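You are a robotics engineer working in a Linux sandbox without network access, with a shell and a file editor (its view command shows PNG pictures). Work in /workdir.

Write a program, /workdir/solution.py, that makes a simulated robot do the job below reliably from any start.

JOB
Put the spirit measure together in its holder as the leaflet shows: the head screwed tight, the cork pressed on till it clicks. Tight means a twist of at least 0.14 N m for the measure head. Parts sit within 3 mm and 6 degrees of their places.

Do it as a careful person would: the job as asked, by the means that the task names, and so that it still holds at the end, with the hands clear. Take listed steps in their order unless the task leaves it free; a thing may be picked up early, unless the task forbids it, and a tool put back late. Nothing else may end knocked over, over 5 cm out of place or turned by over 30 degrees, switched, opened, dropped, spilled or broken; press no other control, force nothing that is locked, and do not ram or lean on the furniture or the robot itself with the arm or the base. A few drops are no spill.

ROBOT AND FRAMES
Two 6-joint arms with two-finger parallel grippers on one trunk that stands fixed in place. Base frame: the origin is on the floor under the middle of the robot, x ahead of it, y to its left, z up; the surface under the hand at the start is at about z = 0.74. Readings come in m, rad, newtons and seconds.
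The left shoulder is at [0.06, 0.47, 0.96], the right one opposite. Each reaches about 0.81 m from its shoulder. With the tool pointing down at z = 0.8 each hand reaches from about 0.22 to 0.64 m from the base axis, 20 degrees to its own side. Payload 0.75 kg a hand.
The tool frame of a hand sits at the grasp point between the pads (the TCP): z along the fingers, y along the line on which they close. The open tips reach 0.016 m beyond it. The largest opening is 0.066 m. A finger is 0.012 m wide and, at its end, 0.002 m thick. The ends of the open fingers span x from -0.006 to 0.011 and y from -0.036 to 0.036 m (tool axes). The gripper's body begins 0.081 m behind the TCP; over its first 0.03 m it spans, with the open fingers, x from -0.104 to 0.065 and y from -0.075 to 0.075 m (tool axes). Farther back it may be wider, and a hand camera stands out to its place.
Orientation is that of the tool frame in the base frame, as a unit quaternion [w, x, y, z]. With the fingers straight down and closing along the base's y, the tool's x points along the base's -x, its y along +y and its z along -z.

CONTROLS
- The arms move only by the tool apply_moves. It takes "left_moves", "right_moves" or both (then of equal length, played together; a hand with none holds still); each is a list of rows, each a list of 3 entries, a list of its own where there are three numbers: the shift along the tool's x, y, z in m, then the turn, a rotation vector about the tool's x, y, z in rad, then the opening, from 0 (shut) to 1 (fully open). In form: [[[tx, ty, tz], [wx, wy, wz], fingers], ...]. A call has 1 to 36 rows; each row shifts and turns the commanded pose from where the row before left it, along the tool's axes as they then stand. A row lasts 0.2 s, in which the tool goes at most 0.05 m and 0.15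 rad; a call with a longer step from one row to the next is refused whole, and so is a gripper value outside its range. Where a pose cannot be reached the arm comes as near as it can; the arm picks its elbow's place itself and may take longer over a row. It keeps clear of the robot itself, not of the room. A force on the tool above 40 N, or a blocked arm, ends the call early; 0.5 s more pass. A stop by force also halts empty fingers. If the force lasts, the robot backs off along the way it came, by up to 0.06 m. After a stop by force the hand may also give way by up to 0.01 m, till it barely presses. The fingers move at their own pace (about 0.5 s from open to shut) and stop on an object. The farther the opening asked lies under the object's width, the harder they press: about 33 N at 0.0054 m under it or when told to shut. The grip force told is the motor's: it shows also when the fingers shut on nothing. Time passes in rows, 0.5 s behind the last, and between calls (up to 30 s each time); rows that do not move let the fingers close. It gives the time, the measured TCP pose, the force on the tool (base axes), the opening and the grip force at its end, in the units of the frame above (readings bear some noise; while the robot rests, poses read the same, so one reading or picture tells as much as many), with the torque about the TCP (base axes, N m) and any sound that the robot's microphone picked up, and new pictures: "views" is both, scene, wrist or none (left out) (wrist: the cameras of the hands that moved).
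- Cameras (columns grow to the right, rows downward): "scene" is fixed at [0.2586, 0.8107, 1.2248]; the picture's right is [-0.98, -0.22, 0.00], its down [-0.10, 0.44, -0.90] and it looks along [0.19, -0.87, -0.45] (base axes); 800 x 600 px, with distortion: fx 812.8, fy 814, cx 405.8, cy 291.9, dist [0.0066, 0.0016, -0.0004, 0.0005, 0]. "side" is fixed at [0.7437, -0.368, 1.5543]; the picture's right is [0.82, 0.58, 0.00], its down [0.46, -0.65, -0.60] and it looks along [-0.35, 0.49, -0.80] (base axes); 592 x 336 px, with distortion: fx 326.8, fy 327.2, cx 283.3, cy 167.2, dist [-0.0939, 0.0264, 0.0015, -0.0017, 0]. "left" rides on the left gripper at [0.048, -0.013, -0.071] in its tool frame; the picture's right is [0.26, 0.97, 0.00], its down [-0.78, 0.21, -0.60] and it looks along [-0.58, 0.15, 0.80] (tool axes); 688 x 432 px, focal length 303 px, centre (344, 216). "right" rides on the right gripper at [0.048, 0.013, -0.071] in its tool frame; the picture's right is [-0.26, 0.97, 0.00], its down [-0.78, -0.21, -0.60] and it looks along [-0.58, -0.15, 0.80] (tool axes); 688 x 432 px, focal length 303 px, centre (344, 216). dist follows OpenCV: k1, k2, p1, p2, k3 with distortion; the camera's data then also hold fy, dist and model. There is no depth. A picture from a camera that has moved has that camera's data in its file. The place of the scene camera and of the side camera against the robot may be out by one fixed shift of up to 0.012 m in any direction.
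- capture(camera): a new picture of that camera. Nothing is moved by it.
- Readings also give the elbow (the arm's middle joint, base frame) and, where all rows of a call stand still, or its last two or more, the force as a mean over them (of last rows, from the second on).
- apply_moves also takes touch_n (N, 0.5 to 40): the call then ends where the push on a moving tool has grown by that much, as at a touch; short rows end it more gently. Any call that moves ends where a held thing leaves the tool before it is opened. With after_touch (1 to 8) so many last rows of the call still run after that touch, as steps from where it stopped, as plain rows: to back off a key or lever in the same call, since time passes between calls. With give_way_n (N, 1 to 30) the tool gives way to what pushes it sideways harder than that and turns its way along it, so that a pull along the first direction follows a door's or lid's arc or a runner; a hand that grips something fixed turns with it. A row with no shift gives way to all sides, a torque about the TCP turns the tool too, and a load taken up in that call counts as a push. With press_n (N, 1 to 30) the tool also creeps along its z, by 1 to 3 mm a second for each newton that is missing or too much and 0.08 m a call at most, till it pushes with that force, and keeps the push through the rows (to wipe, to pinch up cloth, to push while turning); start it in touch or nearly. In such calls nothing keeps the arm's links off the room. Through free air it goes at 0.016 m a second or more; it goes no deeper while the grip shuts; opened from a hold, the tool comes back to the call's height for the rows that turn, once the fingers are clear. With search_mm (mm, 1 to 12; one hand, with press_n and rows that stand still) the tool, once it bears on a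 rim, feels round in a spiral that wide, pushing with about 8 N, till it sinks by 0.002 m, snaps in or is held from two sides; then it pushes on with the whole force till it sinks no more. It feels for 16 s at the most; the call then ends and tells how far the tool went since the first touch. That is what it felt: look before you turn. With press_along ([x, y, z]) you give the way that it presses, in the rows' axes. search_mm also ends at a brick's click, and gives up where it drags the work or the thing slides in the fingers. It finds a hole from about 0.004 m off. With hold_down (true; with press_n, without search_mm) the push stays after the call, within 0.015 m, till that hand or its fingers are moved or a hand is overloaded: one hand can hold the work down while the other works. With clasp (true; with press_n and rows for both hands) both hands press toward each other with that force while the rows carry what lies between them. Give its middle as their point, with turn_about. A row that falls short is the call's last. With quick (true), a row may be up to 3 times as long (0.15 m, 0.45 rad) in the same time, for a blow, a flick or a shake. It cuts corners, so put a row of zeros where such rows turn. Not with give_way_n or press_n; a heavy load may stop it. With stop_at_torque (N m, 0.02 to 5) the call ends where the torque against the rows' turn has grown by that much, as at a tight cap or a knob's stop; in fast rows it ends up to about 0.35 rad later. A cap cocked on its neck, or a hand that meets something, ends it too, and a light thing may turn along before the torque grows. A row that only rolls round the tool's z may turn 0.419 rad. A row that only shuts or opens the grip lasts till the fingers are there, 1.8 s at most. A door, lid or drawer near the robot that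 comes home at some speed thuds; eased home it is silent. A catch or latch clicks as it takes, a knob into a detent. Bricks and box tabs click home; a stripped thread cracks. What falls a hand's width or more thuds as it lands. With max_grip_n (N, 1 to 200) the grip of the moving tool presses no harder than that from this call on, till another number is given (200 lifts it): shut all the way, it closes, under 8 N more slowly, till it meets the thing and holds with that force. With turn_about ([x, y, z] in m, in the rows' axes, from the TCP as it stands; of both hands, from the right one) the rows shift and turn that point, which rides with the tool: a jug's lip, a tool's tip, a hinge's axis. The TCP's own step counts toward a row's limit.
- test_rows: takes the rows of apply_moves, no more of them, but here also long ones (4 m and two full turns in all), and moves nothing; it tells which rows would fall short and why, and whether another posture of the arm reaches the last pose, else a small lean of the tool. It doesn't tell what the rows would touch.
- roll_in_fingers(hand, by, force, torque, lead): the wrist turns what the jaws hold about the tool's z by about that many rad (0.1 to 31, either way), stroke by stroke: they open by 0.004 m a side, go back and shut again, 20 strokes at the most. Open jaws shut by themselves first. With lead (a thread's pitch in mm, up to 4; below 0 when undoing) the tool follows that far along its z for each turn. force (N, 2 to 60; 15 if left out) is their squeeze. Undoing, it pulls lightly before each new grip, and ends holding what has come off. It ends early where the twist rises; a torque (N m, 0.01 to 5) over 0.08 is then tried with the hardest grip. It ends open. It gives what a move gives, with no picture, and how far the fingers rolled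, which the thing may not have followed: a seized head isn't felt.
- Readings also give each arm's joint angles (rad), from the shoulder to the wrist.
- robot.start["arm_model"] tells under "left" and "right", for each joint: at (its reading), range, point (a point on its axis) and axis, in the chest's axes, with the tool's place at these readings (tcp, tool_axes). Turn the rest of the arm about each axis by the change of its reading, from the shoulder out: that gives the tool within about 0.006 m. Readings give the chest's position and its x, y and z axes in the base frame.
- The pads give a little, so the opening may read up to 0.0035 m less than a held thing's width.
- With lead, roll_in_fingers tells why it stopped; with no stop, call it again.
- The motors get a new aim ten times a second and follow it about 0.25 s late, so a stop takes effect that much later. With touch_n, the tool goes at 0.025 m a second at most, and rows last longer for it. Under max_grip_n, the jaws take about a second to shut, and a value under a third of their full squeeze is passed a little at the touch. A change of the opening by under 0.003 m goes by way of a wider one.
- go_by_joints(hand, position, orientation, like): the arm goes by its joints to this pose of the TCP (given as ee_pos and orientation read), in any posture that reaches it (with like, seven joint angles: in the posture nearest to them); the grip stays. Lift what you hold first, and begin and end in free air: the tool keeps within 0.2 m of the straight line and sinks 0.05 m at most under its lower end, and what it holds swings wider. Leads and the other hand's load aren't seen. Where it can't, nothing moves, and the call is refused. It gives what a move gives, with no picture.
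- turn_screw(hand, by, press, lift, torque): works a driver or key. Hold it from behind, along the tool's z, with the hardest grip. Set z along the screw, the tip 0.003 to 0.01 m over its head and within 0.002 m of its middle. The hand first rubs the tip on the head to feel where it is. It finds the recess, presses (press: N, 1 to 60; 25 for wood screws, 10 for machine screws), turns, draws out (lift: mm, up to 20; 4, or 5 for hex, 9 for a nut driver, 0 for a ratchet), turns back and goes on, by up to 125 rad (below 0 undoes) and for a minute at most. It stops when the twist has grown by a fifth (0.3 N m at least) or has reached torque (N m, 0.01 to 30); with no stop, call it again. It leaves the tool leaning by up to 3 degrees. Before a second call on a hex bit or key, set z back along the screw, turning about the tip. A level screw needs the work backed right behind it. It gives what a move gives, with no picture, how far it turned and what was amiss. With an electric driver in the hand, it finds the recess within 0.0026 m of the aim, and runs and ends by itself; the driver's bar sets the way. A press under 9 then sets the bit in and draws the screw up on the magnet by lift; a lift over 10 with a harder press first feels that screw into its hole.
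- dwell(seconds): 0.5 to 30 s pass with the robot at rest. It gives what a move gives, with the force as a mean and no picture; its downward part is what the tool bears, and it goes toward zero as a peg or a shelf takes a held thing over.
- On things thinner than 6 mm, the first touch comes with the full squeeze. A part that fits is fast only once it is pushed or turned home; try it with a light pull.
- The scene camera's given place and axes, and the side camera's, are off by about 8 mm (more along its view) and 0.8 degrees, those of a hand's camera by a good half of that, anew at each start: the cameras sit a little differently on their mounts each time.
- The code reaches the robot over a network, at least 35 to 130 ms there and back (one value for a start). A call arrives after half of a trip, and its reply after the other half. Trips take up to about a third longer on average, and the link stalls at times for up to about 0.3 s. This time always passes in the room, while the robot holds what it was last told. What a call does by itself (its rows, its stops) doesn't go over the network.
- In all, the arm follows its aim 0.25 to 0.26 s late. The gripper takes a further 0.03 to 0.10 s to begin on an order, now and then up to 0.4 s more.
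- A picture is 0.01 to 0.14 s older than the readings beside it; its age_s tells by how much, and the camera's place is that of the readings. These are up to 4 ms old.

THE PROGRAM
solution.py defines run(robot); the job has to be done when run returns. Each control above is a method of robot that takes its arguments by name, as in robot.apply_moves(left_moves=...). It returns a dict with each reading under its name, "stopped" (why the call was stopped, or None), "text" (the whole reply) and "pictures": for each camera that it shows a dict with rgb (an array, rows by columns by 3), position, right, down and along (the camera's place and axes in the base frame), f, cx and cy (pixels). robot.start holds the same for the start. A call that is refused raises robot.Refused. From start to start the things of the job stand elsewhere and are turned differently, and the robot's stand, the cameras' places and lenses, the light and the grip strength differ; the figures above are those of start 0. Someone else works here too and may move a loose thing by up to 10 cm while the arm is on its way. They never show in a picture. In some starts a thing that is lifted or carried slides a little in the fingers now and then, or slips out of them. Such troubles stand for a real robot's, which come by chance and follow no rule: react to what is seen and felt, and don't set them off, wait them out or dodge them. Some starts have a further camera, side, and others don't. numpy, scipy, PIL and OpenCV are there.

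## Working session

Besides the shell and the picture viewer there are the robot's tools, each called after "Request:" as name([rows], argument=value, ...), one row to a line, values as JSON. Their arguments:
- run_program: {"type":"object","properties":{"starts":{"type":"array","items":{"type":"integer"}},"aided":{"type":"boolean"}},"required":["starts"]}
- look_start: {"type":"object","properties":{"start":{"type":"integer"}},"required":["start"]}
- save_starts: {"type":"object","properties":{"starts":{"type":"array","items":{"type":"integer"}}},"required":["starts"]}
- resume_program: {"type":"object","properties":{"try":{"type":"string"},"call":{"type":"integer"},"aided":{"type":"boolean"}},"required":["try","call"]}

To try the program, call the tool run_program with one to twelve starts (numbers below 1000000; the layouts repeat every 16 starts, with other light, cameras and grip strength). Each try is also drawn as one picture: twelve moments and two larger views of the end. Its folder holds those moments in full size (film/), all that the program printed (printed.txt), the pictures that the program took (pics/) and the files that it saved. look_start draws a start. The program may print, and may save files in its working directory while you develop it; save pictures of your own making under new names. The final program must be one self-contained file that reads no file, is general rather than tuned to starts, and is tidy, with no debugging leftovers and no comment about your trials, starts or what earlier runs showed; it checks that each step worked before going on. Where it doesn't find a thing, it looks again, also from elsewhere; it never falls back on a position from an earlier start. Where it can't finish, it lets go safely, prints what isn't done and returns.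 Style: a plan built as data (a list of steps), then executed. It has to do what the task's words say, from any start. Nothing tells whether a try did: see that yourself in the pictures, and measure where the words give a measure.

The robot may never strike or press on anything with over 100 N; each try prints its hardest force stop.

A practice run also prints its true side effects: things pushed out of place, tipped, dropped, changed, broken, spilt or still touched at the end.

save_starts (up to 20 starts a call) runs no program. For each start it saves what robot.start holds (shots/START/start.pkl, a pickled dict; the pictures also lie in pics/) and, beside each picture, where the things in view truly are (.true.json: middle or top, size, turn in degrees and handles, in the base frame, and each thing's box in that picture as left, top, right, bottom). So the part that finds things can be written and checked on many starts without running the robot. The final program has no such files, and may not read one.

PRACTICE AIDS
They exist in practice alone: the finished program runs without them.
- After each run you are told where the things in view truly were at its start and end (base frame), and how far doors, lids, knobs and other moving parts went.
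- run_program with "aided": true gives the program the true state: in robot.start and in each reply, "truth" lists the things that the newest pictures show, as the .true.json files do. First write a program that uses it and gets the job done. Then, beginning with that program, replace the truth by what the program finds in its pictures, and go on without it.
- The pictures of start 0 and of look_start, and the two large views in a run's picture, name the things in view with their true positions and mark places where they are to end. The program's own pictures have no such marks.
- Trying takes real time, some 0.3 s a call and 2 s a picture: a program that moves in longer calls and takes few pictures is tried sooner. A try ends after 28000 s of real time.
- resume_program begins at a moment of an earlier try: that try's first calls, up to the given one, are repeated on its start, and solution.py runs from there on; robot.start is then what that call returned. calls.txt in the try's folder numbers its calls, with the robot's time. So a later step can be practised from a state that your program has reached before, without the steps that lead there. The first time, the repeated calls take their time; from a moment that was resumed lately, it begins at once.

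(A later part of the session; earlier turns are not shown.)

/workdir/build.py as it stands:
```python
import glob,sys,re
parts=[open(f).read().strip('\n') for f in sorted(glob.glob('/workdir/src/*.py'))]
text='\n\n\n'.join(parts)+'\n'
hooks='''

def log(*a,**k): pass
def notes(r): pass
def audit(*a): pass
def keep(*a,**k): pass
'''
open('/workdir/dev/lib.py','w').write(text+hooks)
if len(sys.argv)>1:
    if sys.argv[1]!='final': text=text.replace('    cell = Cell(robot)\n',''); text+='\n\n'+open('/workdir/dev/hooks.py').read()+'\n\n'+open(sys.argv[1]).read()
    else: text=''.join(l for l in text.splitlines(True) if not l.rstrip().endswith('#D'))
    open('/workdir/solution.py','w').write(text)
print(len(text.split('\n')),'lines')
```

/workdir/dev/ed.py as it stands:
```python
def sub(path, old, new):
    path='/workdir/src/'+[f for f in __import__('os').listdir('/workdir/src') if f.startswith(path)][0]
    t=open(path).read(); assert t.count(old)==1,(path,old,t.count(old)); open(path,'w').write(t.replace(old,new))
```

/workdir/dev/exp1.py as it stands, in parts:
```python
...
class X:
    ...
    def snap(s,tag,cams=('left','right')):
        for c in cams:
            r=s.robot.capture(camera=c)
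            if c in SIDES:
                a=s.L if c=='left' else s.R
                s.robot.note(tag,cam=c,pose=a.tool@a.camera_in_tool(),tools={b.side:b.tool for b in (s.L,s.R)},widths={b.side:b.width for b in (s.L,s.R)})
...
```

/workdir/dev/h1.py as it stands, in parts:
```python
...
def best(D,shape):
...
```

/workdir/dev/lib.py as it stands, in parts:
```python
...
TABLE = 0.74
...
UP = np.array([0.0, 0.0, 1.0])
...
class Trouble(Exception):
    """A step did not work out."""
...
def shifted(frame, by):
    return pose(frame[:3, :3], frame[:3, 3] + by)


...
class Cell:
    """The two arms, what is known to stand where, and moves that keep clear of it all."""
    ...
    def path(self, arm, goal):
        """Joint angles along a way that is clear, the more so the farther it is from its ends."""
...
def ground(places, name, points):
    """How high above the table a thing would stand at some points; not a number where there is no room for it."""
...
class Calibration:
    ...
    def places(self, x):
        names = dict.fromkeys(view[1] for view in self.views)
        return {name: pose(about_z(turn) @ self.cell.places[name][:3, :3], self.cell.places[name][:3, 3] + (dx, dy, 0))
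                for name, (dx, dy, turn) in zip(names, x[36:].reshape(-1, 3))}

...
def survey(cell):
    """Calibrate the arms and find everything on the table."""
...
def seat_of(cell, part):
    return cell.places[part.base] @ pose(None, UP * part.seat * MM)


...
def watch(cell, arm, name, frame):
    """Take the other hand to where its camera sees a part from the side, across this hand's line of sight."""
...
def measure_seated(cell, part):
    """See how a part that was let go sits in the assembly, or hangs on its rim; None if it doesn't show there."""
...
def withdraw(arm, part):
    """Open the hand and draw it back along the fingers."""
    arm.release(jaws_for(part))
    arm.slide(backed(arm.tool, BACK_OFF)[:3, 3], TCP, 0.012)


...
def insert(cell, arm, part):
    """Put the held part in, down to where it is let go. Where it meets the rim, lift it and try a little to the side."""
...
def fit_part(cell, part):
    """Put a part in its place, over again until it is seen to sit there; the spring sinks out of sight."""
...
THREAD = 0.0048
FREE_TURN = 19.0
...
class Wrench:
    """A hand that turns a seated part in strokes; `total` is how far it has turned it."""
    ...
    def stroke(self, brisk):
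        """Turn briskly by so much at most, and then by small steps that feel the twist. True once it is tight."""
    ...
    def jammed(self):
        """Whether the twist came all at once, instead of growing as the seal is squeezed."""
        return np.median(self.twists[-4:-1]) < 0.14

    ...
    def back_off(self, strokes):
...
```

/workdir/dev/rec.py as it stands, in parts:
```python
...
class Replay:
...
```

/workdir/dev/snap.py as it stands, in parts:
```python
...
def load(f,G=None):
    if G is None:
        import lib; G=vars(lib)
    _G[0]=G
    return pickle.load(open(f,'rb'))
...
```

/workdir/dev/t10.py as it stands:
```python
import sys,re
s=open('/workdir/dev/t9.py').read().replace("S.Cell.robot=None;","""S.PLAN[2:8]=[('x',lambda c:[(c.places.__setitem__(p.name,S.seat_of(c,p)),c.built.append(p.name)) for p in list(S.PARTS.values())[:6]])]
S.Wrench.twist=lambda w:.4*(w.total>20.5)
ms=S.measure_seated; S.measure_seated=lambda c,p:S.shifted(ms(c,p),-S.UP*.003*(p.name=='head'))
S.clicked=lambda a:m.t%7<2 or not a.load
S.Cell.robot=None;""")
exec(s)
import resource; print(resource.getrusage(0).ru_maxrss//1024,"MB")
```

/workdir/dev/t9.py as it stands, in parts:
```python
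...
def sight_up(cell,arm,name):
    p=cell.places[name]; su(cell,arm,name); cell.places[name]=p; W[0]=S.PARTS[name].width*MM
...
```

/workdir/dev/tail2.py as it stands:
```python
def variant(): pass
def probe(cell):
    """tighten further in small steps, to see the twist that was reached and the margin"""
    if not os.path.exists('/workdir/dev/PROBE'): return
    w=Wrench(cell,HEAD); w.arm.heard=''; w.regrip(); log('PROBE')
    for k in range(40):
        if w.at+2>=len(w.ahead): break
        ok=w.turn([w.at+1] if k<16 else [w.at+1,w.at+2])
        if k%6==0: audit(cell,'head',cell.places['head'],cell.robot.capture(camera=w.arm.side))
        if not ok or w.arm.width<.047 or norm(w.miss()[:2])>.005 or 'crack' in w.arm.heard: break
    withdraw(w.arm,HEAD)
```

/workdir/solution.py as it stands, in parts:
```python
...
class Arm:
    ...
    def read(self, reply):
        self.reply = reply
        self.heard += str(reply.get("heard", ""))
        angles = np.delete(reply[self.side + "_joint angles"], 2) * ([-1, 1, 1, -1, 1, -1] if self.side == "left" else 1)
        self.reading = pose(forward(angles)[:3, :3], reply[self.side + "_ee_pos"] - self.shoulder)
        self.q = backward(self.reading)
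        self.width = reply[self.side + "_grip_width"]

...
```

View /workdir/pics/a.png

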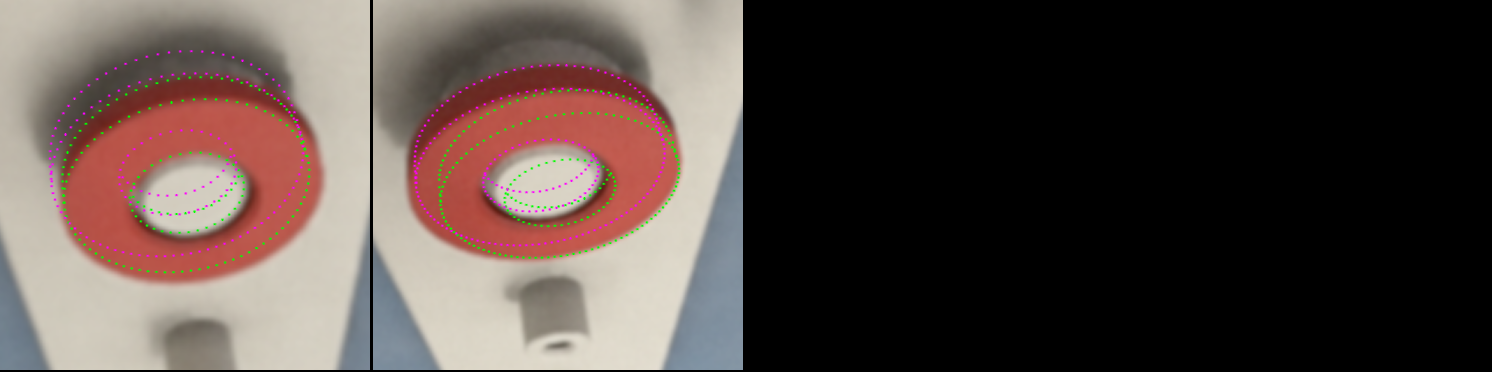

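```bash
cd /workdir; sed -n 1,22p runs/028_start55/log.txt | cut -c1-220; sed -n 172,186p runs/028_start55/log.txt | cut -c1-250; cat src/60_*; grep -i "seal\|board" runs/028_start55/printed.txt | head
```

```text
search leaflet 0.7607880236031849
search board 0.8581068707505528
search seal 0.492998671871466
search cork 0.6279238456689217
search head 0.6282300256413266
search plunger 0.5466008822861783
search chamber 0.6755494887666749
search body 0.5889834631089003
search spring 0.4210698062723333
CHECK step 1 call 51 t 108.8 cpu 37
CHECK step 2 call 52 t 109.9 cpu 37
FIT body left 0.11 tilt 0.48 t 109.9
  sight body 0.71 [-0.6 -0.6  0.1]
  sight body 0.66 [ 0.3 -0.  -0.6]
  grip body True 0.0173 30.8
  watch 25 [-0.2   0.    0.02] own [-0.18  0.39  0.27]
  anchors 97/120 171/227 | body 0.67 166/240 0/0 moved [ 0.4 -0.9  0.4] axis [ 0.15 -0.05] size [0.6 0. ]
   TRUE body [0.346, 0.457, 0.986] 155.0 10 err [ 5.4 -4.5  0.5] body err [ 0. -0.  0.] 10
  watch 25 [-0.19 -0.05  0.05] own [-0.18  0.39  0.27]
  anchors 93/120 195/231 | body 0.69 166/234 0/0 moved [ 3.2 -1.2 -1.1] axis [ 0.11 -0.04] size [0.2 0. ]
   TRUE body [0.347, 0.456, 0.981] 151.0 7 err [ 5.8 -4.5 -0. ] body err [ 0. -0. -0.] 7
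  watch 25 [-0.21 -0.02  0.03] own [-0.01  0.06  0.09]
  anchors 0/0 0/0 44/75 60/114 | plunger 0.35 8/14 7/17 moved [ 1.2 -0.3 -2.4] axis [-0. -0.] size [ 0.8 -1.2]
   TRUE plunger [0.481, 0.079, 0.825] 160.0 0 err [ 1.1 -5.  -1.4] body err [ 1.  -5.7  0. ] 0
SEATED (array([ 1.2, -0.3, -2.4]), 0.0)
CHECK step 5 call 444 t 599.8 cpu 88
FIT seal right 0.79 tilt 0.6 t 599.8
  sight seal 0.32 [-0.5  4.4  0.7]
  sight seal 0.31 [-2.1  5.6  0.4]
  creep blocked 3.7
  grip seal False 0.0622 0.0
LOST seal
find again seal [np.float64(0.5911854085307511)] [[ 0.      0.      1.    ]
 [ 0.4445 -0.1734  0.758 ]]
FIT seal right 0.46 tilt 0.6 t 637.2
  sight seal 0.73 [ 2.4  1.3 -0.4]
  sight seal 0.77 [-0.1 -0.2 -0.5]
# ---------------------------------------------------------------- finding things

TINT_AXES = np.array([[1 / 3, 1, -0.5], [1 / 3, 0, 1], [1 / 3, -1, -0.5]])


def sight_of(picture, name, frame, others=None):
    """A thing as a picture should show it, partly hidden by the `others` in front of it."""
    to_camera, eye = inverse(picture.pose), picture.pose[:3, 3]
    ray = unit(frame[:3, 3] - eye)
    near = [(SHAPES[other], to_camera @ place) for other, place in (others or {}).items()
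            if other != name and other in RADIUS and norm(place[:3, 3] - eye - ray * (ray @ (place[:3, 3] - eye))) < 0.14]
    return Sight(picture, SHAPES[name], to_camera @ frame, near)


def tint_match(name, frame, shifts, picture):
    """How well the colours at a thing's place suit it, from 0 to 1, for many shifts."""
    if name not in TINTS:
        return 1.0
    (radius, height), tint, spread = TINTS[name]
    probes = apply(frame, np.array([about_z(k * np.pi / 3) @ (radius, 0, height) for k in range(6)]) * MM)
    colours = sample(picture.image, picture.pixels(apply(inverse(picture.pose), shifts[:, None] + probes)))
    return np.exp(-0.5 * (((np.log(colours + 4) @ TINT_AXES - tint) / spread) ** 2).sum(2)).mean(1)


def scan(name, frame, shifts, pictures, blur, others=None):
    """How well a thing agrees with the pictures at each of many small shifts from a pose."""
    total, count = np.zeros(len(shifts)), 20
    some = frame[:3, 3] + shifts[::len(shifts) // 12 + 1]
    for picture in pictures:
        if name == "leaflet" or picture.shows(apply(inverse(picture.pose), some)).any():
            sight = sight_of(picture, name, frame, others).trace(2.5 * blur, True)
            if len(sight.points):
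                agreement, points = sight.match(shifts @ picture.pose[:3, :3], blur)
                weight = min(1, 40 / len(sight.points))
                total += weight * agreement * (0.3 + 0.7 * tint_match(name, frame, shifts, picture))
                count += weight * points
    return total / count


def peaks(candidates, count, spacing):
    """The best of (score, pose) pairs that lie well apart."""
    best = []
    for score, frame in sorted(candidates, key=lambda pair: -pair[0]):
        if len(best) < count and all(norm(frame[:3, 3] - other[:3, 3]) > spacing for other in best):
            best.append(frame)
    return best


def sweep(name, frames, reach, step, pictures, blur, others=None):
    """The best level shift from each of some poses, as (score, pose) pairs."""
    shifts = lattice(span(reach, step), span(reach, step), [0])
    scores = [scan(name, frame, shifts, pictures, blur, others) for frame in frames]
    return [(score.max(), shifted(frame, shifts[score.argmax()])) for score, frame in zip(scores, frames)]


def refine(name, frame, pictures, sigma, reaches, others=None):
    """Fit a thing's pose, starting from a guess; sigma is along and about its own axes.

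    Gives the pose, its information matrix and the tally of its outline.
    """
    x, information, tally = fit(lambda x: [sight_of(p, name, frame @ twist(x), others) for p in pictures], sigma, reaches)
    return frame @ twist(x), information, tally


def ground(places, name, points):
    """How high above the table a thing would stand at some points; not a number where there is no room for it."""
    heights = np.zeros(len(points))
    for other, place in places.items():
        local = apply(inverse(place), points)
        x, y = np.abs(local[:, :2].T)
        if other == name:
            continue
        if other == "leaflet":
            heights[(local[:, 0] > 0) & (y < 0.21)] = np.nan
        elif other in RADIUS:
            level = points * (1, 1, 0) + UP * middle(other, place)[2]
            heights[SHAPES[other].distance(apply(inverse(place), level)) < min(RADIUS.get(name, 0) - 0.004, 0.008)] = np.nan
        else:
            length, width, _, top = SHAPES[other].solids[0]
            on_peg = (other == "board") & (np.hypot(wrap(x, PEG_SPACING), y) < 0.012) & (x < length)
            heights[(x < length + 0.004) & (y < width + 0.004)] += 0.008 if name in RADIUS else np.nan
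            heights[on_peg] += PEG_HEIGHT - top if name == "seal" else np.nan
    return heights


def middle(name, frame):
    return frame[:3, 3] + frame[:3, 2] * HEIGHT.get(name, 0) / 2


def silhouettes(places):
    """Convex pieces that cover the leaflet and the parts."""
    hulls = [apply(frame, cloud) for name, frame in places.items() if name in RADIUS for cloud in SHAPES[name].clouds]
    if "leaflet" in places:
        for u, v in lattice(np.arange(4), np.arange(-3, 3)):
            hulls.append(apply(places["leaflet"], lattice([u, u + 1], [v, v + 1]) @ [[48.3, 0, 66.3], [0, 70, 0]] * MM))
    return hulls


def freedom(name):
    """How far a fit may shift and turn a thing that stands somewhere."""
    return [0.005] * 3 + [0.01, 0.01, 1e-4 if name in RADIUS and name != "body" else 0.1]


def judge(name, frame, pictures, places):
    """Fit a thing in each picture that shows it well. Gives (picture, pose, information, share) for each."""
    verdicts = []
    for picture in pictures:
        sight = sight_of(picture, name, frame, places).trace()
        whole = len(sight_of(picture, name, frame).trace(everywhere=True).points)
        if len(sight.points) > max(12, whole * (0.55 if name in RADIUS else 0.25)):
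            start = sweep(name, [frame], 0.004, 0.001, [picture], 1.5, places)[0][1]
            fitted, information, tally = refine(name, start, [picture], freedom(name), [4, 3, 2, 2], places)
            tint = np.mean(tint_match(name, fitted, np.zeros((1, 3)), picture))
            verdicts.append((picture, fitted, information, share(tally) * min(1, 0.5 + tint)))
    return verdicts


def upright_rests(name):
    turns = {"leaflet": span(0.36, 0.06), "board": np.arange(15) * np.pi / 15, "body": np.arange(4) * np.pi / 4}
    return [pose(about_z(turn)) for turn in turns.get(name, [0])]


def search(name, rests, centres, pictures, places, count):
    """The score and the pose of the likeliest place within 0.05 of some centres, for a thing that rests in one of some ways."""
    others = {other: frame for other, frame in places.items() if other != name}
    views = [picture.masked(silhouettes(others)) for picture in pictures]
    step = {"leaflet": 0.007, "board": 0.007, "body": 0.004, "head": 0.004, "seal": 0.004}.get(name, 0.0025)
    levels, shifts = {}, lattice(span(0.05, step), span(0.05, step), [0])
    for centre in centres:
        shifts[:, 2] = ground(others, name, shifts + (*centre, 0))
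        for level in np.unique(shifts[np.isfinite(shifts[:, 2]), 2]):
            free = shifts[shifts[:, 2] == level]
            for rest in rests:
                frame = standing(*centre) @ rest
                scores = scan(name, frame, free, views, max(2.0, step / 0.002))
                levels.setdefault(level, []).append((scores.max(), shifted(frame, free[scores.argmax()])))
    best = []
    for frame in [frame for level, found in levels.items() for frame in peaks(found, 2 if level else count, 0.02)]:
        turns = span(0.8, 0.1) if name == "body" else span(0.12, 0.03) if name not in RADIUS else [0]
        frames = [pose(about_z(turn) @ frame[:3, :3], frame[:3, 3]) for turn in turns]
        frame = max(sweep(name, frames, 0.008, 0.002, views, 2.0), key=lambda pair: pair[0])[1]
        verdicts = judge(name, frame, pictures, others)
        best.append((sum(verdict[3] for verdict in verdicts) / (len(verdicts) + 0.3), frame))
    return max(best, key=lambda pair: pair[0], default=(0, None))
```

```bash
cd /workdir/dev; cat snap.py | head -40; cat > /tmp/q.py <<'EOF'
import sys; sys.path.insert(0,'/workdir/dev')
import lib, snap, glob, numpy as np
np.set_printoptions(precision=4,suppress=True,linewidth=200)
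for f in sorted(glob.glob('/workdir/runs/028_start55/keep/*check*'))[:5]+sorted(glob.glob('/workdir/runs/028_start55/keep/05[1-4]*')):
    D=snap.load(f,vars(lib)); c=D['cell']; print(f[-22:], {k:c.places[k][:3,3] for k in ('seal','board','holder') if k in c.places})
EOF
python /tmp/q.py; ls ../runs/028_start55; grep -n "TRUE" ../runs/028_start55/log.txt | cut -c1-150 | head -5
```

```text
"""dev only: light pickles of the program's state"""
import pickle,glob,cv2,numpy as np,sys,io
def _make(cls): return _G[0][cls].__new__(_G[0][cls])
_G=[None]
def _setpic(o,st):
    o.__dict__.update(st); o.image=cv2.imdecode(st['image'],-1).astype(np.float32)/64; o.cover=cv2.imdecode(st['cover'],-1).astype(np.float32)/7000; o.cover[o.cover>8.9]=9; o.maps={}
def _set(o,st): o.__dict__.update(st)
class P(pickle.Pickler):
    def reducer_override(s,o):
        n=type(o).__name__
        if isinstance(o,type) or n not in ('Picture','Arm','Cell','Choice','Part'): return NotImplemented
        st=dict(o.__dict__)
        if n=='Picture':
            st['image']=cv2.imencode('.png',(np.round(o.image*4)*16).astype(np.uint16))[1]; st['cover']=cv2.imencode('.png',(o.cover*7000).astype(np.uint16))[1]; st['maps']={}
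            return _make,(n,),st,None,None,_setpic
        if 'robot' in st: st['robot']=None
        if n=='Arm':
            st['reply']={k:v for k,v in o.reply.items() if k not in('pictures','truth')}
            if not s.full: st['view']=None
        return _make,(n,),st,None,None,_set
def dump(o,f):
    with open(f,'wb') as h: p=P(h); p.full='check' in f; p.dump(o)
def load(f,G=None):
    if G is None:
        import lib; G=vars(lib)
    _G[0]=G
    return pickle.load(open(f,'rb'))
def checkpoint(t,start,G):
    import re
    for lg in sorted(glob.glob('/workdir/runs/*/log.txt'),reverse=True):
        for m in re.finditer(r'CHECK step (\d+) call \d+ t ([\d.]+)',open(lg).read()):
            if abs(float(m[2])-t)<.5:
                D=load(glob.glob(lg[:-7]+f'keep/*_check_{m[1]}.pkl')[-1],G)
                if all(np.linalg.norm(np.subtract(D['cell'].arms[0].reply[k+'_ee_pos'],start[k+'_ee_pos']))<.004 for k in('left','right')): return D
    raise SystemExit('no checkpoint')
5/keep/001_check_1.pkl {'seal': array([ 0.4531, -0.1674,  0.748 ]), 'board': array([ 0.4597, -0.112 ,  0.74  ]), 'holder': array([0.481 , 0.0743, 0.74  ])}
5/keep/002_check_2.pkl {'seal': array([ 0.4531, -0.1674,  0.748 ]), 'board': array([ 0.4597, -0.112 ,  0.74  ]), 'holder': array([0.481 , 0.0743, 0.74  ])}
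5/keep/035_check_3.pkl {'seal': array([ 0.4531, -0.1674,  0.748 ]), 'board': array([ 0.4597, -0.112 ,  0.74  ]), 'holder': array([0.481 , 0.0743, 0.74  ])}
5/keep/043_check_4.pkl {'seal': array([ 0.4531, -0.1674,  0.748 ]), 'board': array([ 0.4597, -0.112 ,  0.74  ]), 'holder': array([0.481 , 0.0743, 0.74  ])}
5/keep/050_check_5.pkl {'seal': array([ 0.4531, -0.1674,  0.748 ]), 'board': array([ 0.4597, -0.112 ,  0.74  ]), 'holder': array([0.481 , 0.0743, 0.74  ])}
/051_sight_up_seal.pkl {'seal': array([ 0.4531, -0.1674,  0.748 ]), 'board': array([ 0.4597, -0.112 ,  0.74  ]), 'holder': array([0.481 , 0.0743, 0.74  ])}
/052_sight_up_seal.pkl {'seal': array([ 0.4526, -0.163 ,  0.7487]), 'board': array([ 0.4597, -0.112 ,  0.74  ]), 'holder': array([0.481 , 0.0743, 0.74  ])}
/053_sight_up_seal.pkl {'seal': array([ 0.4445, -0.1734,  0.758 ]), 'board': array([ 0.4597, -0.112 ,  0.74  ]), 'holder': array([0.481 , 0.0743, 0.74  ])}
/054_sight_up_seal.pkl {'seal': array([ 0.4468, -0.1721,  0.7576]), 'board': array([ 0.4597, -0.112 ,  0.74  ]), 'holder': array([0.481 , 0.0743, 0.74  ])}
calls.txt
film
film.png
keep
log.txt
pics
printed.txt
rec.pkl
solution.py
18:   TRUE body [0.346, 0.457, 0.986] 155.0 10 err [ 5.4 -4.5  0.5] body err [ 0. -0.  0.] 10
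21:   TRUE body [0.347, 0.456, 0.981] 151.0 7 err [ 5.8 -4.5 -0. ] body err [ 0. -0. -0.] 7
24:   TRUE body [0.481, 0.081, 0.807] 76.0 1 err [ 1.3 -6.9 -0.1] body err [ 0. -0. -0.] 1
28:   TRUE body [0.48, 0.082, 0.812] 76.0 1 err [ 1.6 -6.1 -0.8] body err [ 0. -0. -0.] 1
33:   TRUE body [0.476, 0.086, 0.816] 76.0 2 err [ 1.3 -6.  -1.3] body err [ 0. -0. -0.] 2
```

```bash
cd /workdir/dev; cat rec.py; ls; cat t9.py
```

```text
"""dev only: record every call of a try, replay it offline"""
import pickle, copy, os, time, numpy as np, cv2
def check(kw):
    for k in ('left_moves','right_moves'):
        if k in kw:
            A=np.array([np.r_[r[0],r[1],r[2]] for r in kw[k]],float)
            if not (np.isfinite(A).all() and 1<=len(A)<=36 and np.linalg.norm(A[:,:3],axis=1).max()<=.05 and np.linalg.norm(A[:,3:6],axis=1).max()<=.15 and A[:,6].min()>=0 and A[:,6].max()<=1): raise SystemExit(f'bad rows {A}')
class Recorder:
    def __init__(s, robot):
        import resource
        try: resource.setrlimit(resource.RLIMIT_CPU,(900,900)); resource.setrlimit(resource.RLIMIT_DATA,(int(2.5e9),)*2)
        except Exception: pass
        s.robot=robot; s.Refused=robot.Refused; s.f=open('rec.pkl','wb'); s.n=0; s.far=0; s.t0=time.time(); s.start=robot.start; s.put('start',{},robot.start)
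    def put(s,name,kw,r):
        if isinstance(r,dict):
            r=dict(r)
            if 'pictures' in r: r['pictures']={k:dict(p,rgb=cv2.imencode('.png',p['rgb'],[cv2.IMWRITE_PNG_COMPRESSION,1])[1]) for k,p in r['pictures'].items()}
        pickle.dump((name,kw,r),s.f); s.f.flush()
    def note(s,tag,**kw): s.put('note',kw,tag)
    def __getattr__(s,name):
        def call(**kw):
            s.n+=1; check(kw)
            if s.n>1500 or s.far>12 or time.time()-s.t0>3600 or time.process_time()>700: raise SystemExit('dev limit')
            try: r=getattr(s.robot,name)(**kw)
            except s.Refused as e: s.put(name,kw,'REFUSED '+str(e)); raise
            s.last=r; s.put(name,kw,r); s.far+='out of reach' in r.get('text',''); return r
        return call
def unpack(r):
    if isinstance(r,dict) and 'pictures' in r:
        r=dict(r); r['pictures']={k:dict(p,rgb=cv2.imdecode(p['rgb'],1)) for k,p in r['pictures'].items()}
    return r
def load(run):
    import glob
    d=run if os.path.isdir(str(run)) else sorted(glob.glob(f'/workdir/runs/{int(run):03d}_*'))[0]
    out=[]
    with open(d+'/rec.pkl','rb') as f:
        while True:
            try: out.append(pickle.load(f))
            except (EOFError,pickle.UnpicklingError): return out
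class End(BaseException): pass
class Replay:
    class Refused(Exception): pass
    def __init__(s,run,stop=None):
        s.log=[e for e in load(run) if e[0]!='note']; s.start=unpack(s.log[0][2]); s.n=0; s.stop=stop or len(s.log)
    def note(s,*a,**k): pass
    def __getattr__(s,name):
        def call(**kw):
            s.n+=1
            if s.n>=min(s.stop,len(s.log)): raise End('end of record')
            n,k,r=s.log[s.n]
            if n!=name or k.keys()!=kw.keys() or k.get('camera')!=kw.get('camera'): raise End(f'diverged at {s.n}: {n} {list(k)} / {name} {list(kw)}')
            if isinstance(r,str): raise s.Refused(r)
            return unpack(r)
        return call
__pycache__
arm0.py
att.py
ba.py
ba1.pkl
ba2.py
base.py
cal.py
cal0.pkl
dv.py
ed.py
exp1.py
fing1.py
fing2.py
fr2.py
fr3.py
fr4.py
fr5.py
fric.py
grip1.py
h1.py
h2.py
h3.py
hold1.pkl
hold1.py
hold2.pkl
hold2.py
hooks.py
ident.py
j1.py
j2.py
j3.py
j4.py
j5.py
j6.py
j7.py
k1.py
k2.py
k3.py
k4.py
k5.py
k6.py
kf.py
kin.py
kinfit.pkl
kinfit.py
kinfit2.py
kk.py
lg.sh
lib.py
mock.py
mont.py
mount0.pkl
obs1.pkl
ov.sh
p1.py
parts1.py
parts2.py
plat.py
plot.py
pos0.pkl
r1.py
r2.py
r3.py
r4.py
r5.py
rec.py
rect.py
regauge.py
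s1.py
s2.py
snap.py
snaps.py
sp1.py
sp2.py
t1.py
t10.py
t11.py
t2.py
t3.py
t4.py
t5.py
t6.py
t7.py
t8.py
t9.py
tail1.py
tail2.py
tail3.py
tail4.py
tail5.py
tail6.py
tail7.py
v1.py
v2.py
v3.py
v4.py
v5.py
v6.py
vis0.py
vote.py
y1.py
from dv import *
import mock,sys,os,snap
sys.path.insert(0,'/workdir'); import solution as S
os.makedirs('/tmp/m%s'%sys.argv[1],exist_ok=True); os.chdir('/tmp/m%s'%sys.argv[1])
s=int(sys.argv[1]); m=mock.Mock(s); D=pickle.load(open(f'/tmp/surv{s}.pkl','rb'))
cap=m.capture
def capture(camera):
    r=cap(camera)
    if camera in SIDES:
        T=shifted(forward(m.q[camera]),m.A[camera].shoulder)@m.A[camera].mount
        r['pictures']={camera:dict(r['pictures'][camera],position=T[:3,3],right=T[:3,0],down=T[:3,1],along=T[:3,2])}
    return r
m.capture=capture; m.dwell=lambda seconds:m.reply()
am=m.apply_moves; W=[0]
def apply_moves(**kw):
    am(**kw)
    for k in SIDES: m.w[k]=max(m.w[k],W[0])
    return m.reply()
m.apply_moves=apply_moves
def survey(cell):
    cell.places=dict(D['places']); cell.surveyed=True
    for a,e in zip(cell.arms,D['errors']): a.errors=e; a.view=cell.picture(a.side)
S.PLAN[0]=(S.PLAN[0][0],survey); S.SHOWN=-1
su,ob=S.sight_up,S.observe
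def sight_up(cell,arm,name):
    p=cell.places[name]; su(cell,arm,name); cell.places[name]=p; W[0]=S.PARTS[name].width*MM
def observe(cell,name,guesses,shifts,pictures):
    P=dict(cell.places); t=time.time(); ob(cell,name,guesses,shifts,pictures); S.log('  cpu',round(time.time()-t,1)); cell.places=P; return guesses[0],1
S.sight_up,S.observe=sight_up,observe
S.Cell.robot=None; S.run(m); print(m.calls,m.rows)
```

```bash
cd /workdir/dev; cat > q1.py <<'EOF'
"""replay the survey of a try, with the present search"""
import sys,os; sys.path.insert(0,'/workdir/dev')
import lib, rec, numpy as np
np.set_printoptions(precision=4,suppress=True,linewidth=200)
lib.log=print
j=lib.judge
def judge(name,frame,pictures,places):
    v=j(name,frame,pictures,places)
    if name=='seal': print('   cand',frame[:3,3],[round(x[3],2) for x in v])
    return v
lib.judge=judge
r=rec.Replay(sys.argv[1]); c=lib.Cell(r)
try: lib.survey(c)
except rec.End as e: print(e)
print({k:v[:3,3] for k,v in c.places.items()})
EOF
timeout 300 python q1.py /workdir/runs/028_start55
```

```text
search leaflet 0.7607880236031849
search board 0.8581068707505528
   cand [0.372 0.136 0.74 ] [np.float64(0.15), np.float64(0.17), np.float64(0.28), np.float64(0.27)]
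   cand [0.662 0.34  0.74 ] [np.float64(0.13), np.float64(0.09), np.float64(0.11), np.float64(0.11)]
   cand [ 0.578 -0.18   0.74 ] [np.float64(0.1), np.float64(0.13)]
   cand [0.692 0.17  0.74 ] [np.float64(0.09), np.float64(0.09), np.float64(0.09), np.float64(0.09)]
   cand [0.602 0.236 0.74 ] [np.float64(0.11), np.float64(0.11), np.float64(0.08), np.float64(0.13)]
   cand [0.68  0.078 0.74 ] [np.float64(0.05), np.float64(0.12), np.float64(0.1), np.float64(0.11)]
   cand [ 0.452 -0.166  0.748] [np.float64(0.6), np.float64(0.3), np.float64(0.62), np.float64(0.6)]
   cand [0.486 0.038 0.748] [np.float64(0.1), np.float64(0.11), np.float64(0.1), np.float64(0.11), np.float64(0.13)]
   cand [ 0.45  -0.174  0.758] [np.float64(0.6), np.float64(0.3), np.float64(0.58), np.float64(0.63)]
   cand [ 0.458 -0.05   0.758] [np.float64(0.08), np.float64(0.06), np.float64(0.09), np.float64(0.07)]
search seal 0.492998671871466
search cork 0.6279238456689217
search head 0.6282300256413266
search plunger 0.5466008822861783
search chamber 0.6755494887666749
search body 0.5889834631089003
search spring 0.4210698062723333
   cand [ 0.452 -0.166  0.748] [np.float64(0.6), np.float64(0.3), np.float64(0.62), np.float64(0.6)]
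{'holder': array([0.481 , 0.0743, 0.74  ]), 'leaflet': array([ 0.667, -0.002,  0.74 ]), 'board': array([ 0.4597, -0.112 ,  0.74  ]), 'seal': array([ 0.4531, -0.1674,  0.748 ]), 'cork': array([ 0.5732, -0.1843,  0.74  ]), 'head': array([0.6679, 0.3438, 0.74  ]), 'plunger': array([ 0.4991, -0.278 ,  0.74  ]), 'chamber': array([0.3637, 0.1325, 0.74  ]), 'body': array([0.5909, 0.234 , 0.74  ]), 'spring': array([0.6151, 0.0782, 0.74  ])}
```

```bash
cd /workdir/dev; cat > /tmp/e2.py <<'EOF'
from ed import sub
sub('60', '''        verdicts = judge(name, frame, pictures, others)
        best.append(''', '''        if name == "seal" and TABLE + ground(others, name, frame[None, :3, 3])[0] > frame[2, 3] + 0.009:
            continue
        verdicts = judge(name, frame, pictures, others)
        best.append(''')
sub('87', '''        seat = cell.places[part.name]
        sight_up(cell, arm, part.name)
''', '''        seat = cell.places[part.name]
        with contextlib.suppress(Lost):
            sight_up(cell, arm, part.name)
''')
sub('00', '''import copy
''', '''import contextlib
import copy
''')
sub('87', '''def screw_tight(cell, part):
    """Turn the seated part clockwise, stroke by stroke, until it is tight, and see that it has gone down its thread."""
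    wrench, seat = Wrench(cell, part), seat_of(cell, part)
    for strokes in (1, 2, 4, 0):
        tight = any(wrench.stroke(FREE_TURN - wrench.total) for _ in range(45) if wrench.total < 1.5 * FREE_TURN)
        if not (tight and wrench.jammed()):
            break
        wrench.back_off(strokes)
    withdraw(wrench.arm, part)
    watch(cell, wrench.arm, part.name, seat)
    frame = measure_seated(cell, part)
    log("SCREWED", tight, wrench.total, None if frame is None else np.round((frame - seat)[:3, 3] * 1e3, 1))  #D
    if not tight or frame is None or (seat - frame)[2, 3] < THREAD / 2:
        raise Trouble(f"the {part.name} does not screw down tight")
    cell.places[part.name] = shifted(seat, -UP * THREAD)''',
'''    def tighten(self):
        """Turn stroke by stroke, backing off where the thread jams, and let go. True if the part got tight."""
        for strokes in (1, 2, 4, 0):
            tight = any(self.stroke(FREE_TURN - self.total) for _ in range(45) if self.total < 1.5 * FREE_TURN)
            if not (tight and self.jammed()):
                break
            self.back_off(strokes)
        withdraw(self.arm, self.part)
        return tight


def screw_tight(cell, part):
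    """Screw the seated part tight, and see that it has gone down its thread. If the thread didn't take, put it on anew."""
    seat = seat_of(cell, part)
    for _ in range(3):
        wrench = Wrench(cell, part)
        tight = wrench.tighten()
        frame = look_at_seat(cell, wrench.arm, part, False)
        log("SCREWED", tight, wrench.total, None if frame is None else np.round((frame - seat)[:3, 3] * 1e3, 1))  #D
        if frame is None:
            break
        if (seat - frame)[2, 3] > THREAD / 2:
            if not tight:
                break
            cell.places[part.name] = shifted(seat, -UP * THREAD)
            return
        if tight:
            break
        cell.places[part.name] = frame
        cell.built.remove(part.name)
        fit_part(cell, part)
    raise Trouble(f"the {part.name} does not screw down tight")''')
sub('87', '''        self.twists = [0.0] * 4


    def tighten''', '''        self.twists = [0.0] * 4

    def tighten''')
sub('85', '''def let_go(cell, arm, part):''', '''def look_at_seat(cell, arm, part, watching):
    """How a part that a hand has let go sits in the assembly, from other sides if need be; None if it doesn't show there."""
    for attempt in range(3):
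        if attempt or not watching:
            watch(cell, arm, part.name, shifted(seat_of(cell, part), UP * 0.01 * attempt))
        frame = measure_seated(cell, part)
        if frame is not None:
            break
    return frame


def let_go(cell, arm, part):''')
sub('85', '''    frame = measure_seated(cell, part)
    for _ in range(2):
        if frame is None and not sunk:
            watch(cell, arm, part.name, shifted(seat, UP * 0.01))
            frame = measure_seated(cell, part)
''', '''    frame = measure_seated(cell, part) if sunk else look_at_seat(cell, arm, part, True)
''')
EOF
PYTHONPATH=. python /tmp/e2.py; python ../build.py dev/tail2.py 2>&1 | tail -1; cd ..; python build.py dev/tail2.py; cd dev; timeout 300 python q1.py /workdir/runs/028_start55 | tail -1 & (timeout 400 python t9.py 9 | tail -3; timeout 300 python t10.py 5 | tail -3); wait; grep -n "SCREWED\|Trace" /tmp/m9/log.txt /tmp/m5/log.txt; grep -h SCREWED ../runs/028*/log.txt
```

```text
FileNotFoundError: [Errno 2] No such file or directory: 'dev/tail2.py'
2151 lines
{'holder': array([0.4811, 0.0742, 0.74  ]), 'leaflet': array([ 0.667, -0.002,  0.74 ]), 'board': array([ 0.4598, -0.1118,  0.74  ]), 'seal': array([ 0.4495, -0.1731,  0.758 ]), 'cork': array([ 0.5733, -0.1843,  0.74  ]), 'head': array([0.668 , 0.3437, 0.74  ]), 'plunger': array([ 0.4992, -0.278 ,  0.74  ]), 'chamber': array([0.3637, 0.1323, 0.74  ]), 'body': array([0.5909, 0.2339, 0.74  ]), 'spring': array([0.6152, 0.0781, 0.74  ])}
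Stopped: the head does not screw down tight. Not done: screw the head tight; press the cork on.
t 1628.8 cpu 53
2161 5066
t 544.4 cpu 9
588 1870
159 MB
/tmp/m9/log.txt:332:SCREWED False 29.331976806169717 [0. 0. 0.]
/tmp/m9/log.txt:559:SCREWED False 29.32686386615804 [0. 0. 0.]
/tmp/m9/log.txt:786:SCREWED False 29.335236511727192 [0. 0. 0.]
/tmp/m9/log.txt:806:Traceback (most recent call last):
/tmp/m5/log.txt:177:SCREWED True 20.550998837750473 [ 0.  0. -3.]
SCREWED True 20.785416253183943 [ 0.3  0.1 -4.8]
SCREWED True 20.56511431028568 [ 0.4  0.1 -5.2]
SCREWED True 20.988141414909574 [ 0.2  0.2 -5.4]
SCREWED True 20.594865155041436 [ 0.3  0.1 -5.2]
SCREWED True 20.666229695455534 [ 0.4 -0.  -5. ]
SCREWED True 20.579123744150273 [-0.3 -0.2 -4.6]
SCREWED True 20.830686183259257 [ 0.4 -0.3 -4.9]
SCREWED True 20.72930020070266 [ 0.2 -0.1 -5.6]
SCREWED True 20.7917053468055 [ 0.3  0.  -5. ]
```

```bash
cd /workdir; cat /tmp/m5/printed.txt 2>/dev/null; (cd dev; timeout 300 python t10.py 5 | head -3); python build.py final; grep -n "log(\|keep(\|audit(\|notes(\|#D\|open(\|traceback\|trace\b" solution.py | head -20; python -m pyflakes solution.py 2>&1 | head; python -c "import solution"; awk 'length>130' solution.py | wc -l
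```

```text
The measure is put together.
t 544.4 cpu 10
588 1870
2061 lines
69:    sine, cosine = norm(axis), (np.trace(matrix) - 1) / 2
537:    def trace(self, spacing=4, everywhere=False):
573:            picture = sight.trace().picture
877:    return np.exp(-0.5 * (((np.log(colours + 4) @ TINT_AXES - tint) / spread) ** 2).sum(2)).mean(1)
886:            sight = sight_of(picture, name, frame, others).trace(2.5 * blur, True)
963:        sight = sight_of(picture, name, frame, places).trace()
964:        whole = len(sight_of(picture, name, frame).trace(everywhere=True).points)
1043:        scores = scores + sight.trace(10).match(shifts, 2.5)[0]
1426:        sight = sight_of(picture, name, frame, others).trace()
1502:        sights = [sight_of(view, other, place, {**built, name: frame}).trace()
python3.13: No module named pyflakes
5
```

```bash
cd /workdir; cat > dev/lint.py <<'EOF'
import ast,builtins,symtable,sys
src=open('/workdir/solution.py').read(); top=symtable.symtable(src,'s','exec')
defined={s.get_name() for s in top.get_symbols() if s.is_assigned() or s.is_imported() or s.is_namespace()}|set(dir(builtins))
used=set()
def walk(t):
    for s in t.get_symbols():
        if s.is_referenced() and (s.is_global() or t is top): used.add(s.get_name())
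        if t is not top and t.get_type()=='function' and s.is_local() and not s.is_referenced() and not s.get_name().startswith(('_','.')):
            if not any(s.get_name() in [x.get_name() for x in c.get_symbols()] for c in t.get_children()): print('unused local',t.get_name(),s.get_name())
    for c in t.get_children(): walk(c)
walk(top); print('undefined',used-defined); print('unused',defined-used-set(dir(builtins)))
tree=ast.parse(src); attrs={n.attr for n in ast.walk(tree) if isinstance(n,ast.Attribute) and isinstance(n.ctx,ast.Load)}
for c in tree.body:
    if isinstance(c,ast.ClassDef):
        for f in c.body:
            if isinstance(f,ast.FunctionDef) and f.name not in attrs and not f.name.startswith('__'): print('unused method',c.name,f.name)
print('unread attrs',{n.attr for n in ast.walk(tree) if isinstance(n,ast.Attribute) and isinstance(n.ctx,ast.Store)}-attrs)
print('long',[(i+1,len(l)) for i,l in enumerate(src.split('\n')) if len(l)>130])
EOF
python dev/lint.py
```

```text
unused local slopes_of value
unused local land last
unused local outline along
unused local clouds level
unused local fit k
unused local walls top
unused local hand_hulls jaws
unused local hand_hulls rims
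unused local hand_hulls x
unused local hand_hulls y
unused local fill spacing
unused local limb_hulls rim
unused local hand_points self
unused local home self
unused local routes raised
unused local routes height
unused local clear here
unused local sight_of ray
unused local tint_match radius
unused local tint_match height
unused local peaks score
unused local sweep name
unused local sweep pictures
unused local sweep blur
unused local sweep others
unused local sweep shifts
unused local lambda x
unused local search count
unused local see_holder guess
unused local sights x
unused local views_of arm
unused local rests flat
unused local find_again pictures
unused local best_choice caution
unused local best_choice under
unused local best_choice release
unused local best_choice rise
unused local sight_up frames
unused local steadied tally
unused local views sway
unused local sights x
unused local observe shifts
unused local sights frame
unused local phases name
unused local measure_load pads
unused local square_tool rise
unused local line_up k
unused local put_down held
unused local bring trouble
unused local press_home cell
unused local press_home count
unused local stroke_plan place
unused local regrip k
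unused local stroke end
undefined set()
unused {'run', 'finger_edges'}
unused method Arm force
unread attrs set()
long [(658, 131), (1246, 133), (1543, 137), (1712, 132), (1879, 136)]
```

Request:
run_program(starts=[64])

```text
start 64: the program ran to its end; ended at 955 s after 549 calls; force stops 0; side effects: none; picture: runs/031_start64/film.png
truly, at the start (base frame, m): measure body middle [0.409, 0.341, 0.787], turned -67.0 degrees; measure spring middle [0.558, 0.085, 0.751], turned 25.0 degrees; brass plunger middle [0.582, -0.217, 0.763], turned -53.0 degrees; red seal middle [0.395, -0.237, 0.76], turned -103.0 degrees; clear chamber middle [0.614, 0.22, 0.758], turned -66.0 degrees; measure head middle [0.389, 0.236, 0.765], turned 154.0 degrees; tapered cork middle [0.536, -0.01, 0.752], turned 179.0 degrees; draining board middle [0.409, -0.177, 0.751], turned -103.0 degrees
truly, at the end (base frame, m): measure body middle [0.48, 0.079, 0.795], turned -90.0 degrees; measure spring middle [0.479, 0.079, 0.805], turned 106.0 degrees; brass plunger middle [0.479, 0.079, 0.825], turned -84.0 degrees; red seal middle [0.534, 0.098, 0.742], turned -86.0 degrees; clear chamber middle [0.48, 0.079, 0.812], turned -55.0 degrees; measure head middle [0.48, 0.079, 0.855], turned 95.0 degrees; tapered cork middle [0.48, 0.079, 0.866], turned 152.0 degrees; draining board middle [0.407, -0.177, 0.751], turned -104.0 degrees
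The measure is put together.
```

View /workdir/runs/031_start64/film.png

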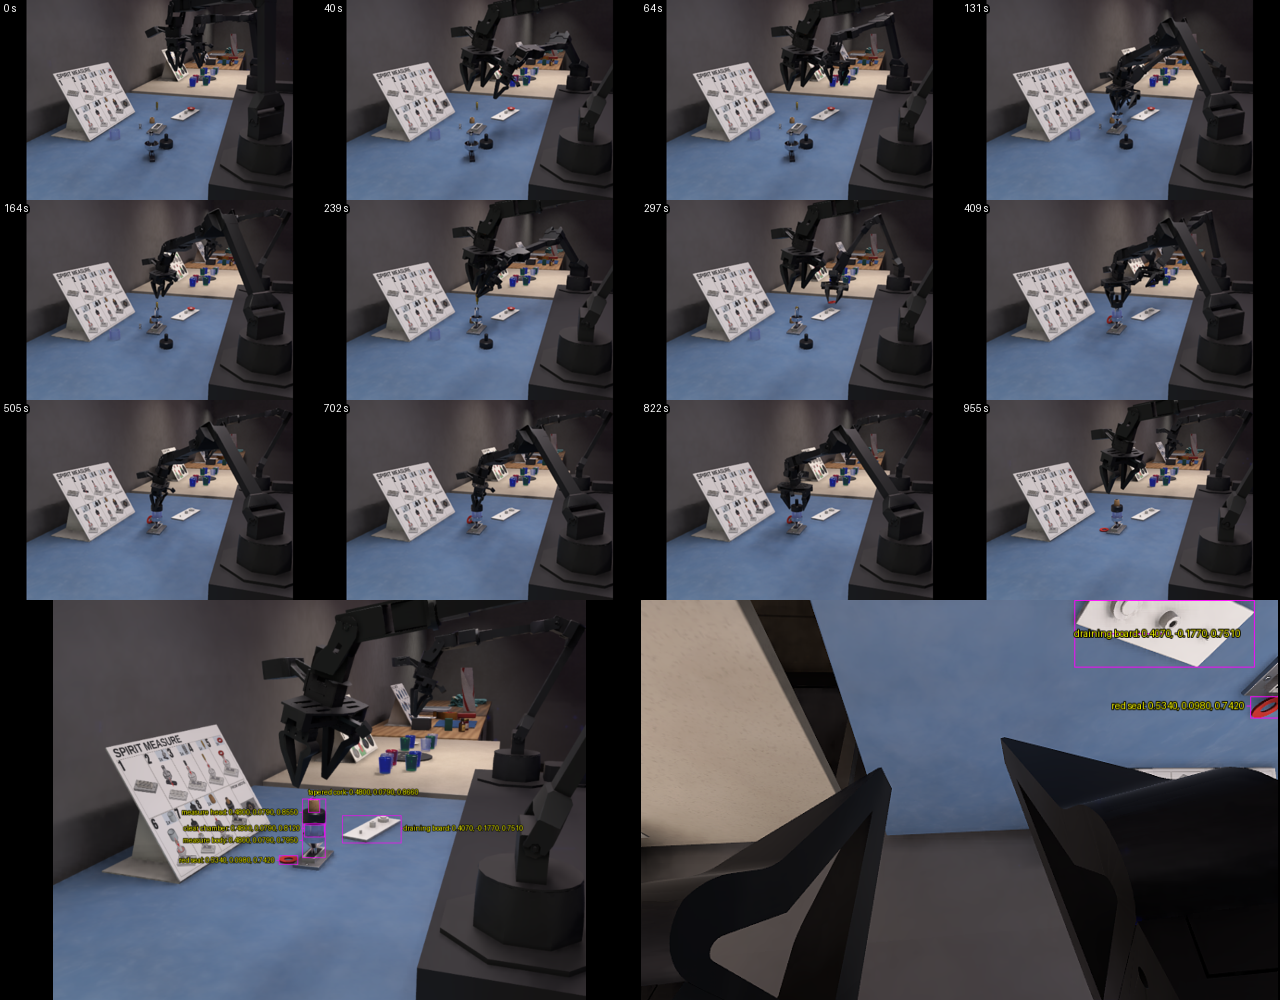

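```bash
cd /workdir/runs/031_start64; ls . pics | head -150 | tr '\n' ' '; head -5 calls.txt; grep -c . calls.txt
```

```text
.: calls.txt film film.png pics printed.txt solution.py  pics: 000_left.json 000_left.png 000_right.json 000_right.png 000_scene.json 000_scene.png 000_side.json 000_side.png 006_left.json 006_left.png 009_left.json 009_left.png 011_left.json 011_left.png 014_left.json 014_left.png 016_left.json 016_left.png 019_left.json 019_left.png 023_right.json 023_right.png 026_right.json 026_right.png 028_right.json 028_right.png 031_right.json 031_right.png 033_right.json 033_right.png 036_right.json 036_right.png 038_right.json 038_right.png 041_right.json 041_right.png 043_right.json 043_right.png 046_right.json 046_right.png 048_right.json 048_right.png 052_left.json 052_left.png 054_left.json 054_left.png 057_left.json 057_left.png 059_left.json 059_left.png 063_left.json 063_left.png 066_left.json 066_left.png 068_left.json 068_left.png 079_left.json 079_left.png 080_right.json 080_right.png 090_left.json 090_left.png 091_right.json 091_right.png 104_left.json 104_left.png 105_right.json 105_right.png 108_left.json 108_left.png 109_right.json 109_right.png 113_left.json 113_left.png 115_left.json 115_left.png 126_left.json 126_left.png 127_right.json 127_right.png 129_left.json 129_left.png 130_right.json 130_right.png 134_left.json 134_left.png 135_right.json 135_right.png 148_left.json 148_left.png 149_right.json 149_right.png 152_left.json 152_left.png 153_right.json 153_right.png 157_right.json 157_right.png 159_right.json 159_right.png 169_right.json 169_right.png 170_left.json 170_left.png 181_right.json 181_right.png 182_left.json 182_left.png 197_right.json 197_right.png 198_left.json 198_left.png 201_left.json 201_left.png 202_right.json 202_right.png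 206_right.json 206_right.png 208_right.json 208_right.png 221_left.json 221_left.png 222_right.json 222_right.png 228_left.json 228_left.png 230_left.json 230_left.png 243_left.json 243_left.png 244_right.json 244_right.png 252_left.json 252_left.png 253_right.json 253_right.png 263_left.json 263_left.png 264_right.json 264_right.png 267_left.json 1 1.2 s apply_moves
2 2.4 s apply_moves
3 7.8 s apply_moves
4 10.3 s apply_moves
5 10.4 s capture
549
```

```bash
cd /workdir/runs/031_start64; ps aux --sort=-%cpu | head -5 | cut -c1-200; ls -l --time-style=full-iso pics/000_left.png pics/108_left.png pics/221_left.png pics/263_left.png film.png solution.py ../../solution.py ../../dev/lint.py| cut -c30-; sed -n 203,226p calls.txt | tr '\n' ';'; python - <<'EOF'
import cv2,numpy as np
names=['206_right','208_right','221_left','222_right','228_left','230_left']
ims=[cv2.imread(f'pics/{n}.png') for n in names]
for im,n in zip(ims,names): cv2.putText(im,n,(5,20),0,.7,(0,255,255),2)
cv2.imwrite('/workdir/pics/a.png',np.vstack([np.hstack(ims[i:i+2]) for i in (0,2,4)]))
EOF
```

```text
USER       PID %CPU %MEM    VSZ   RSS TTY      STAT START   TIME COMMAND
root        48 27.2  0.0      0     0 ?        S    Dec23 313:11 [kswapd0]
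root      2270  0.7  0.0      0     0 ?        I<   Dec23   5:45 [kworker/1:1H-kblockd]
root     21002  0.5  0.0      0     0 ?        I    04:51   0:00 [kworker/1:2-virtio_vsock]
350 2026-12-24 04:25:59.127591430 +0000 ../../dev/lint.py
561 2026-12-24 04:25:47.226871518 +0000 ../../solution.py
637 1970-01-01 00:00:00.000000000 +0000 film.png
015 1970-01-01 00:00:00.000000000 +0000 pics/000_left.png
158 1970-01-01 00:00:00.000000000 +0000 pics/108_left.png
795 1970-01-01 00:00:00.000000000 +0000 pics/221_left.png
796 1970-01-01 00:00:00.000000000 +0000 pics/263_left.png
561 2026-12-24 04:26:32.826935363 +0000 solution.py
203 322.4 s apply_moves;204 323.1 s apply_moves;205 323.9 s apply_moves;206 324.7 s apply_moves;207 326.7 s apply_moves;208 328.4 s apply_moves;209 331.6 s apply_moves;210 337.1 s apply_moves;211 337.2 s capture;212 337.3 s capture;213 339.1 s apply_moves;214 340.8 s apply_moves;215 341.7 s apply_moves;216 342.5 s apply_moves;217 343.3 s apply_moves;218 345.2 s apply_moves;219 347.2 s apply_moves;220 347.3 s capture;221 347.4 s capture;222 349.6 s apply_moves;223 351.6 s apply_moves;224 353.5 s apply_moves;225 354.3 s apply_moves;226 355.1 s apply_moves;
```

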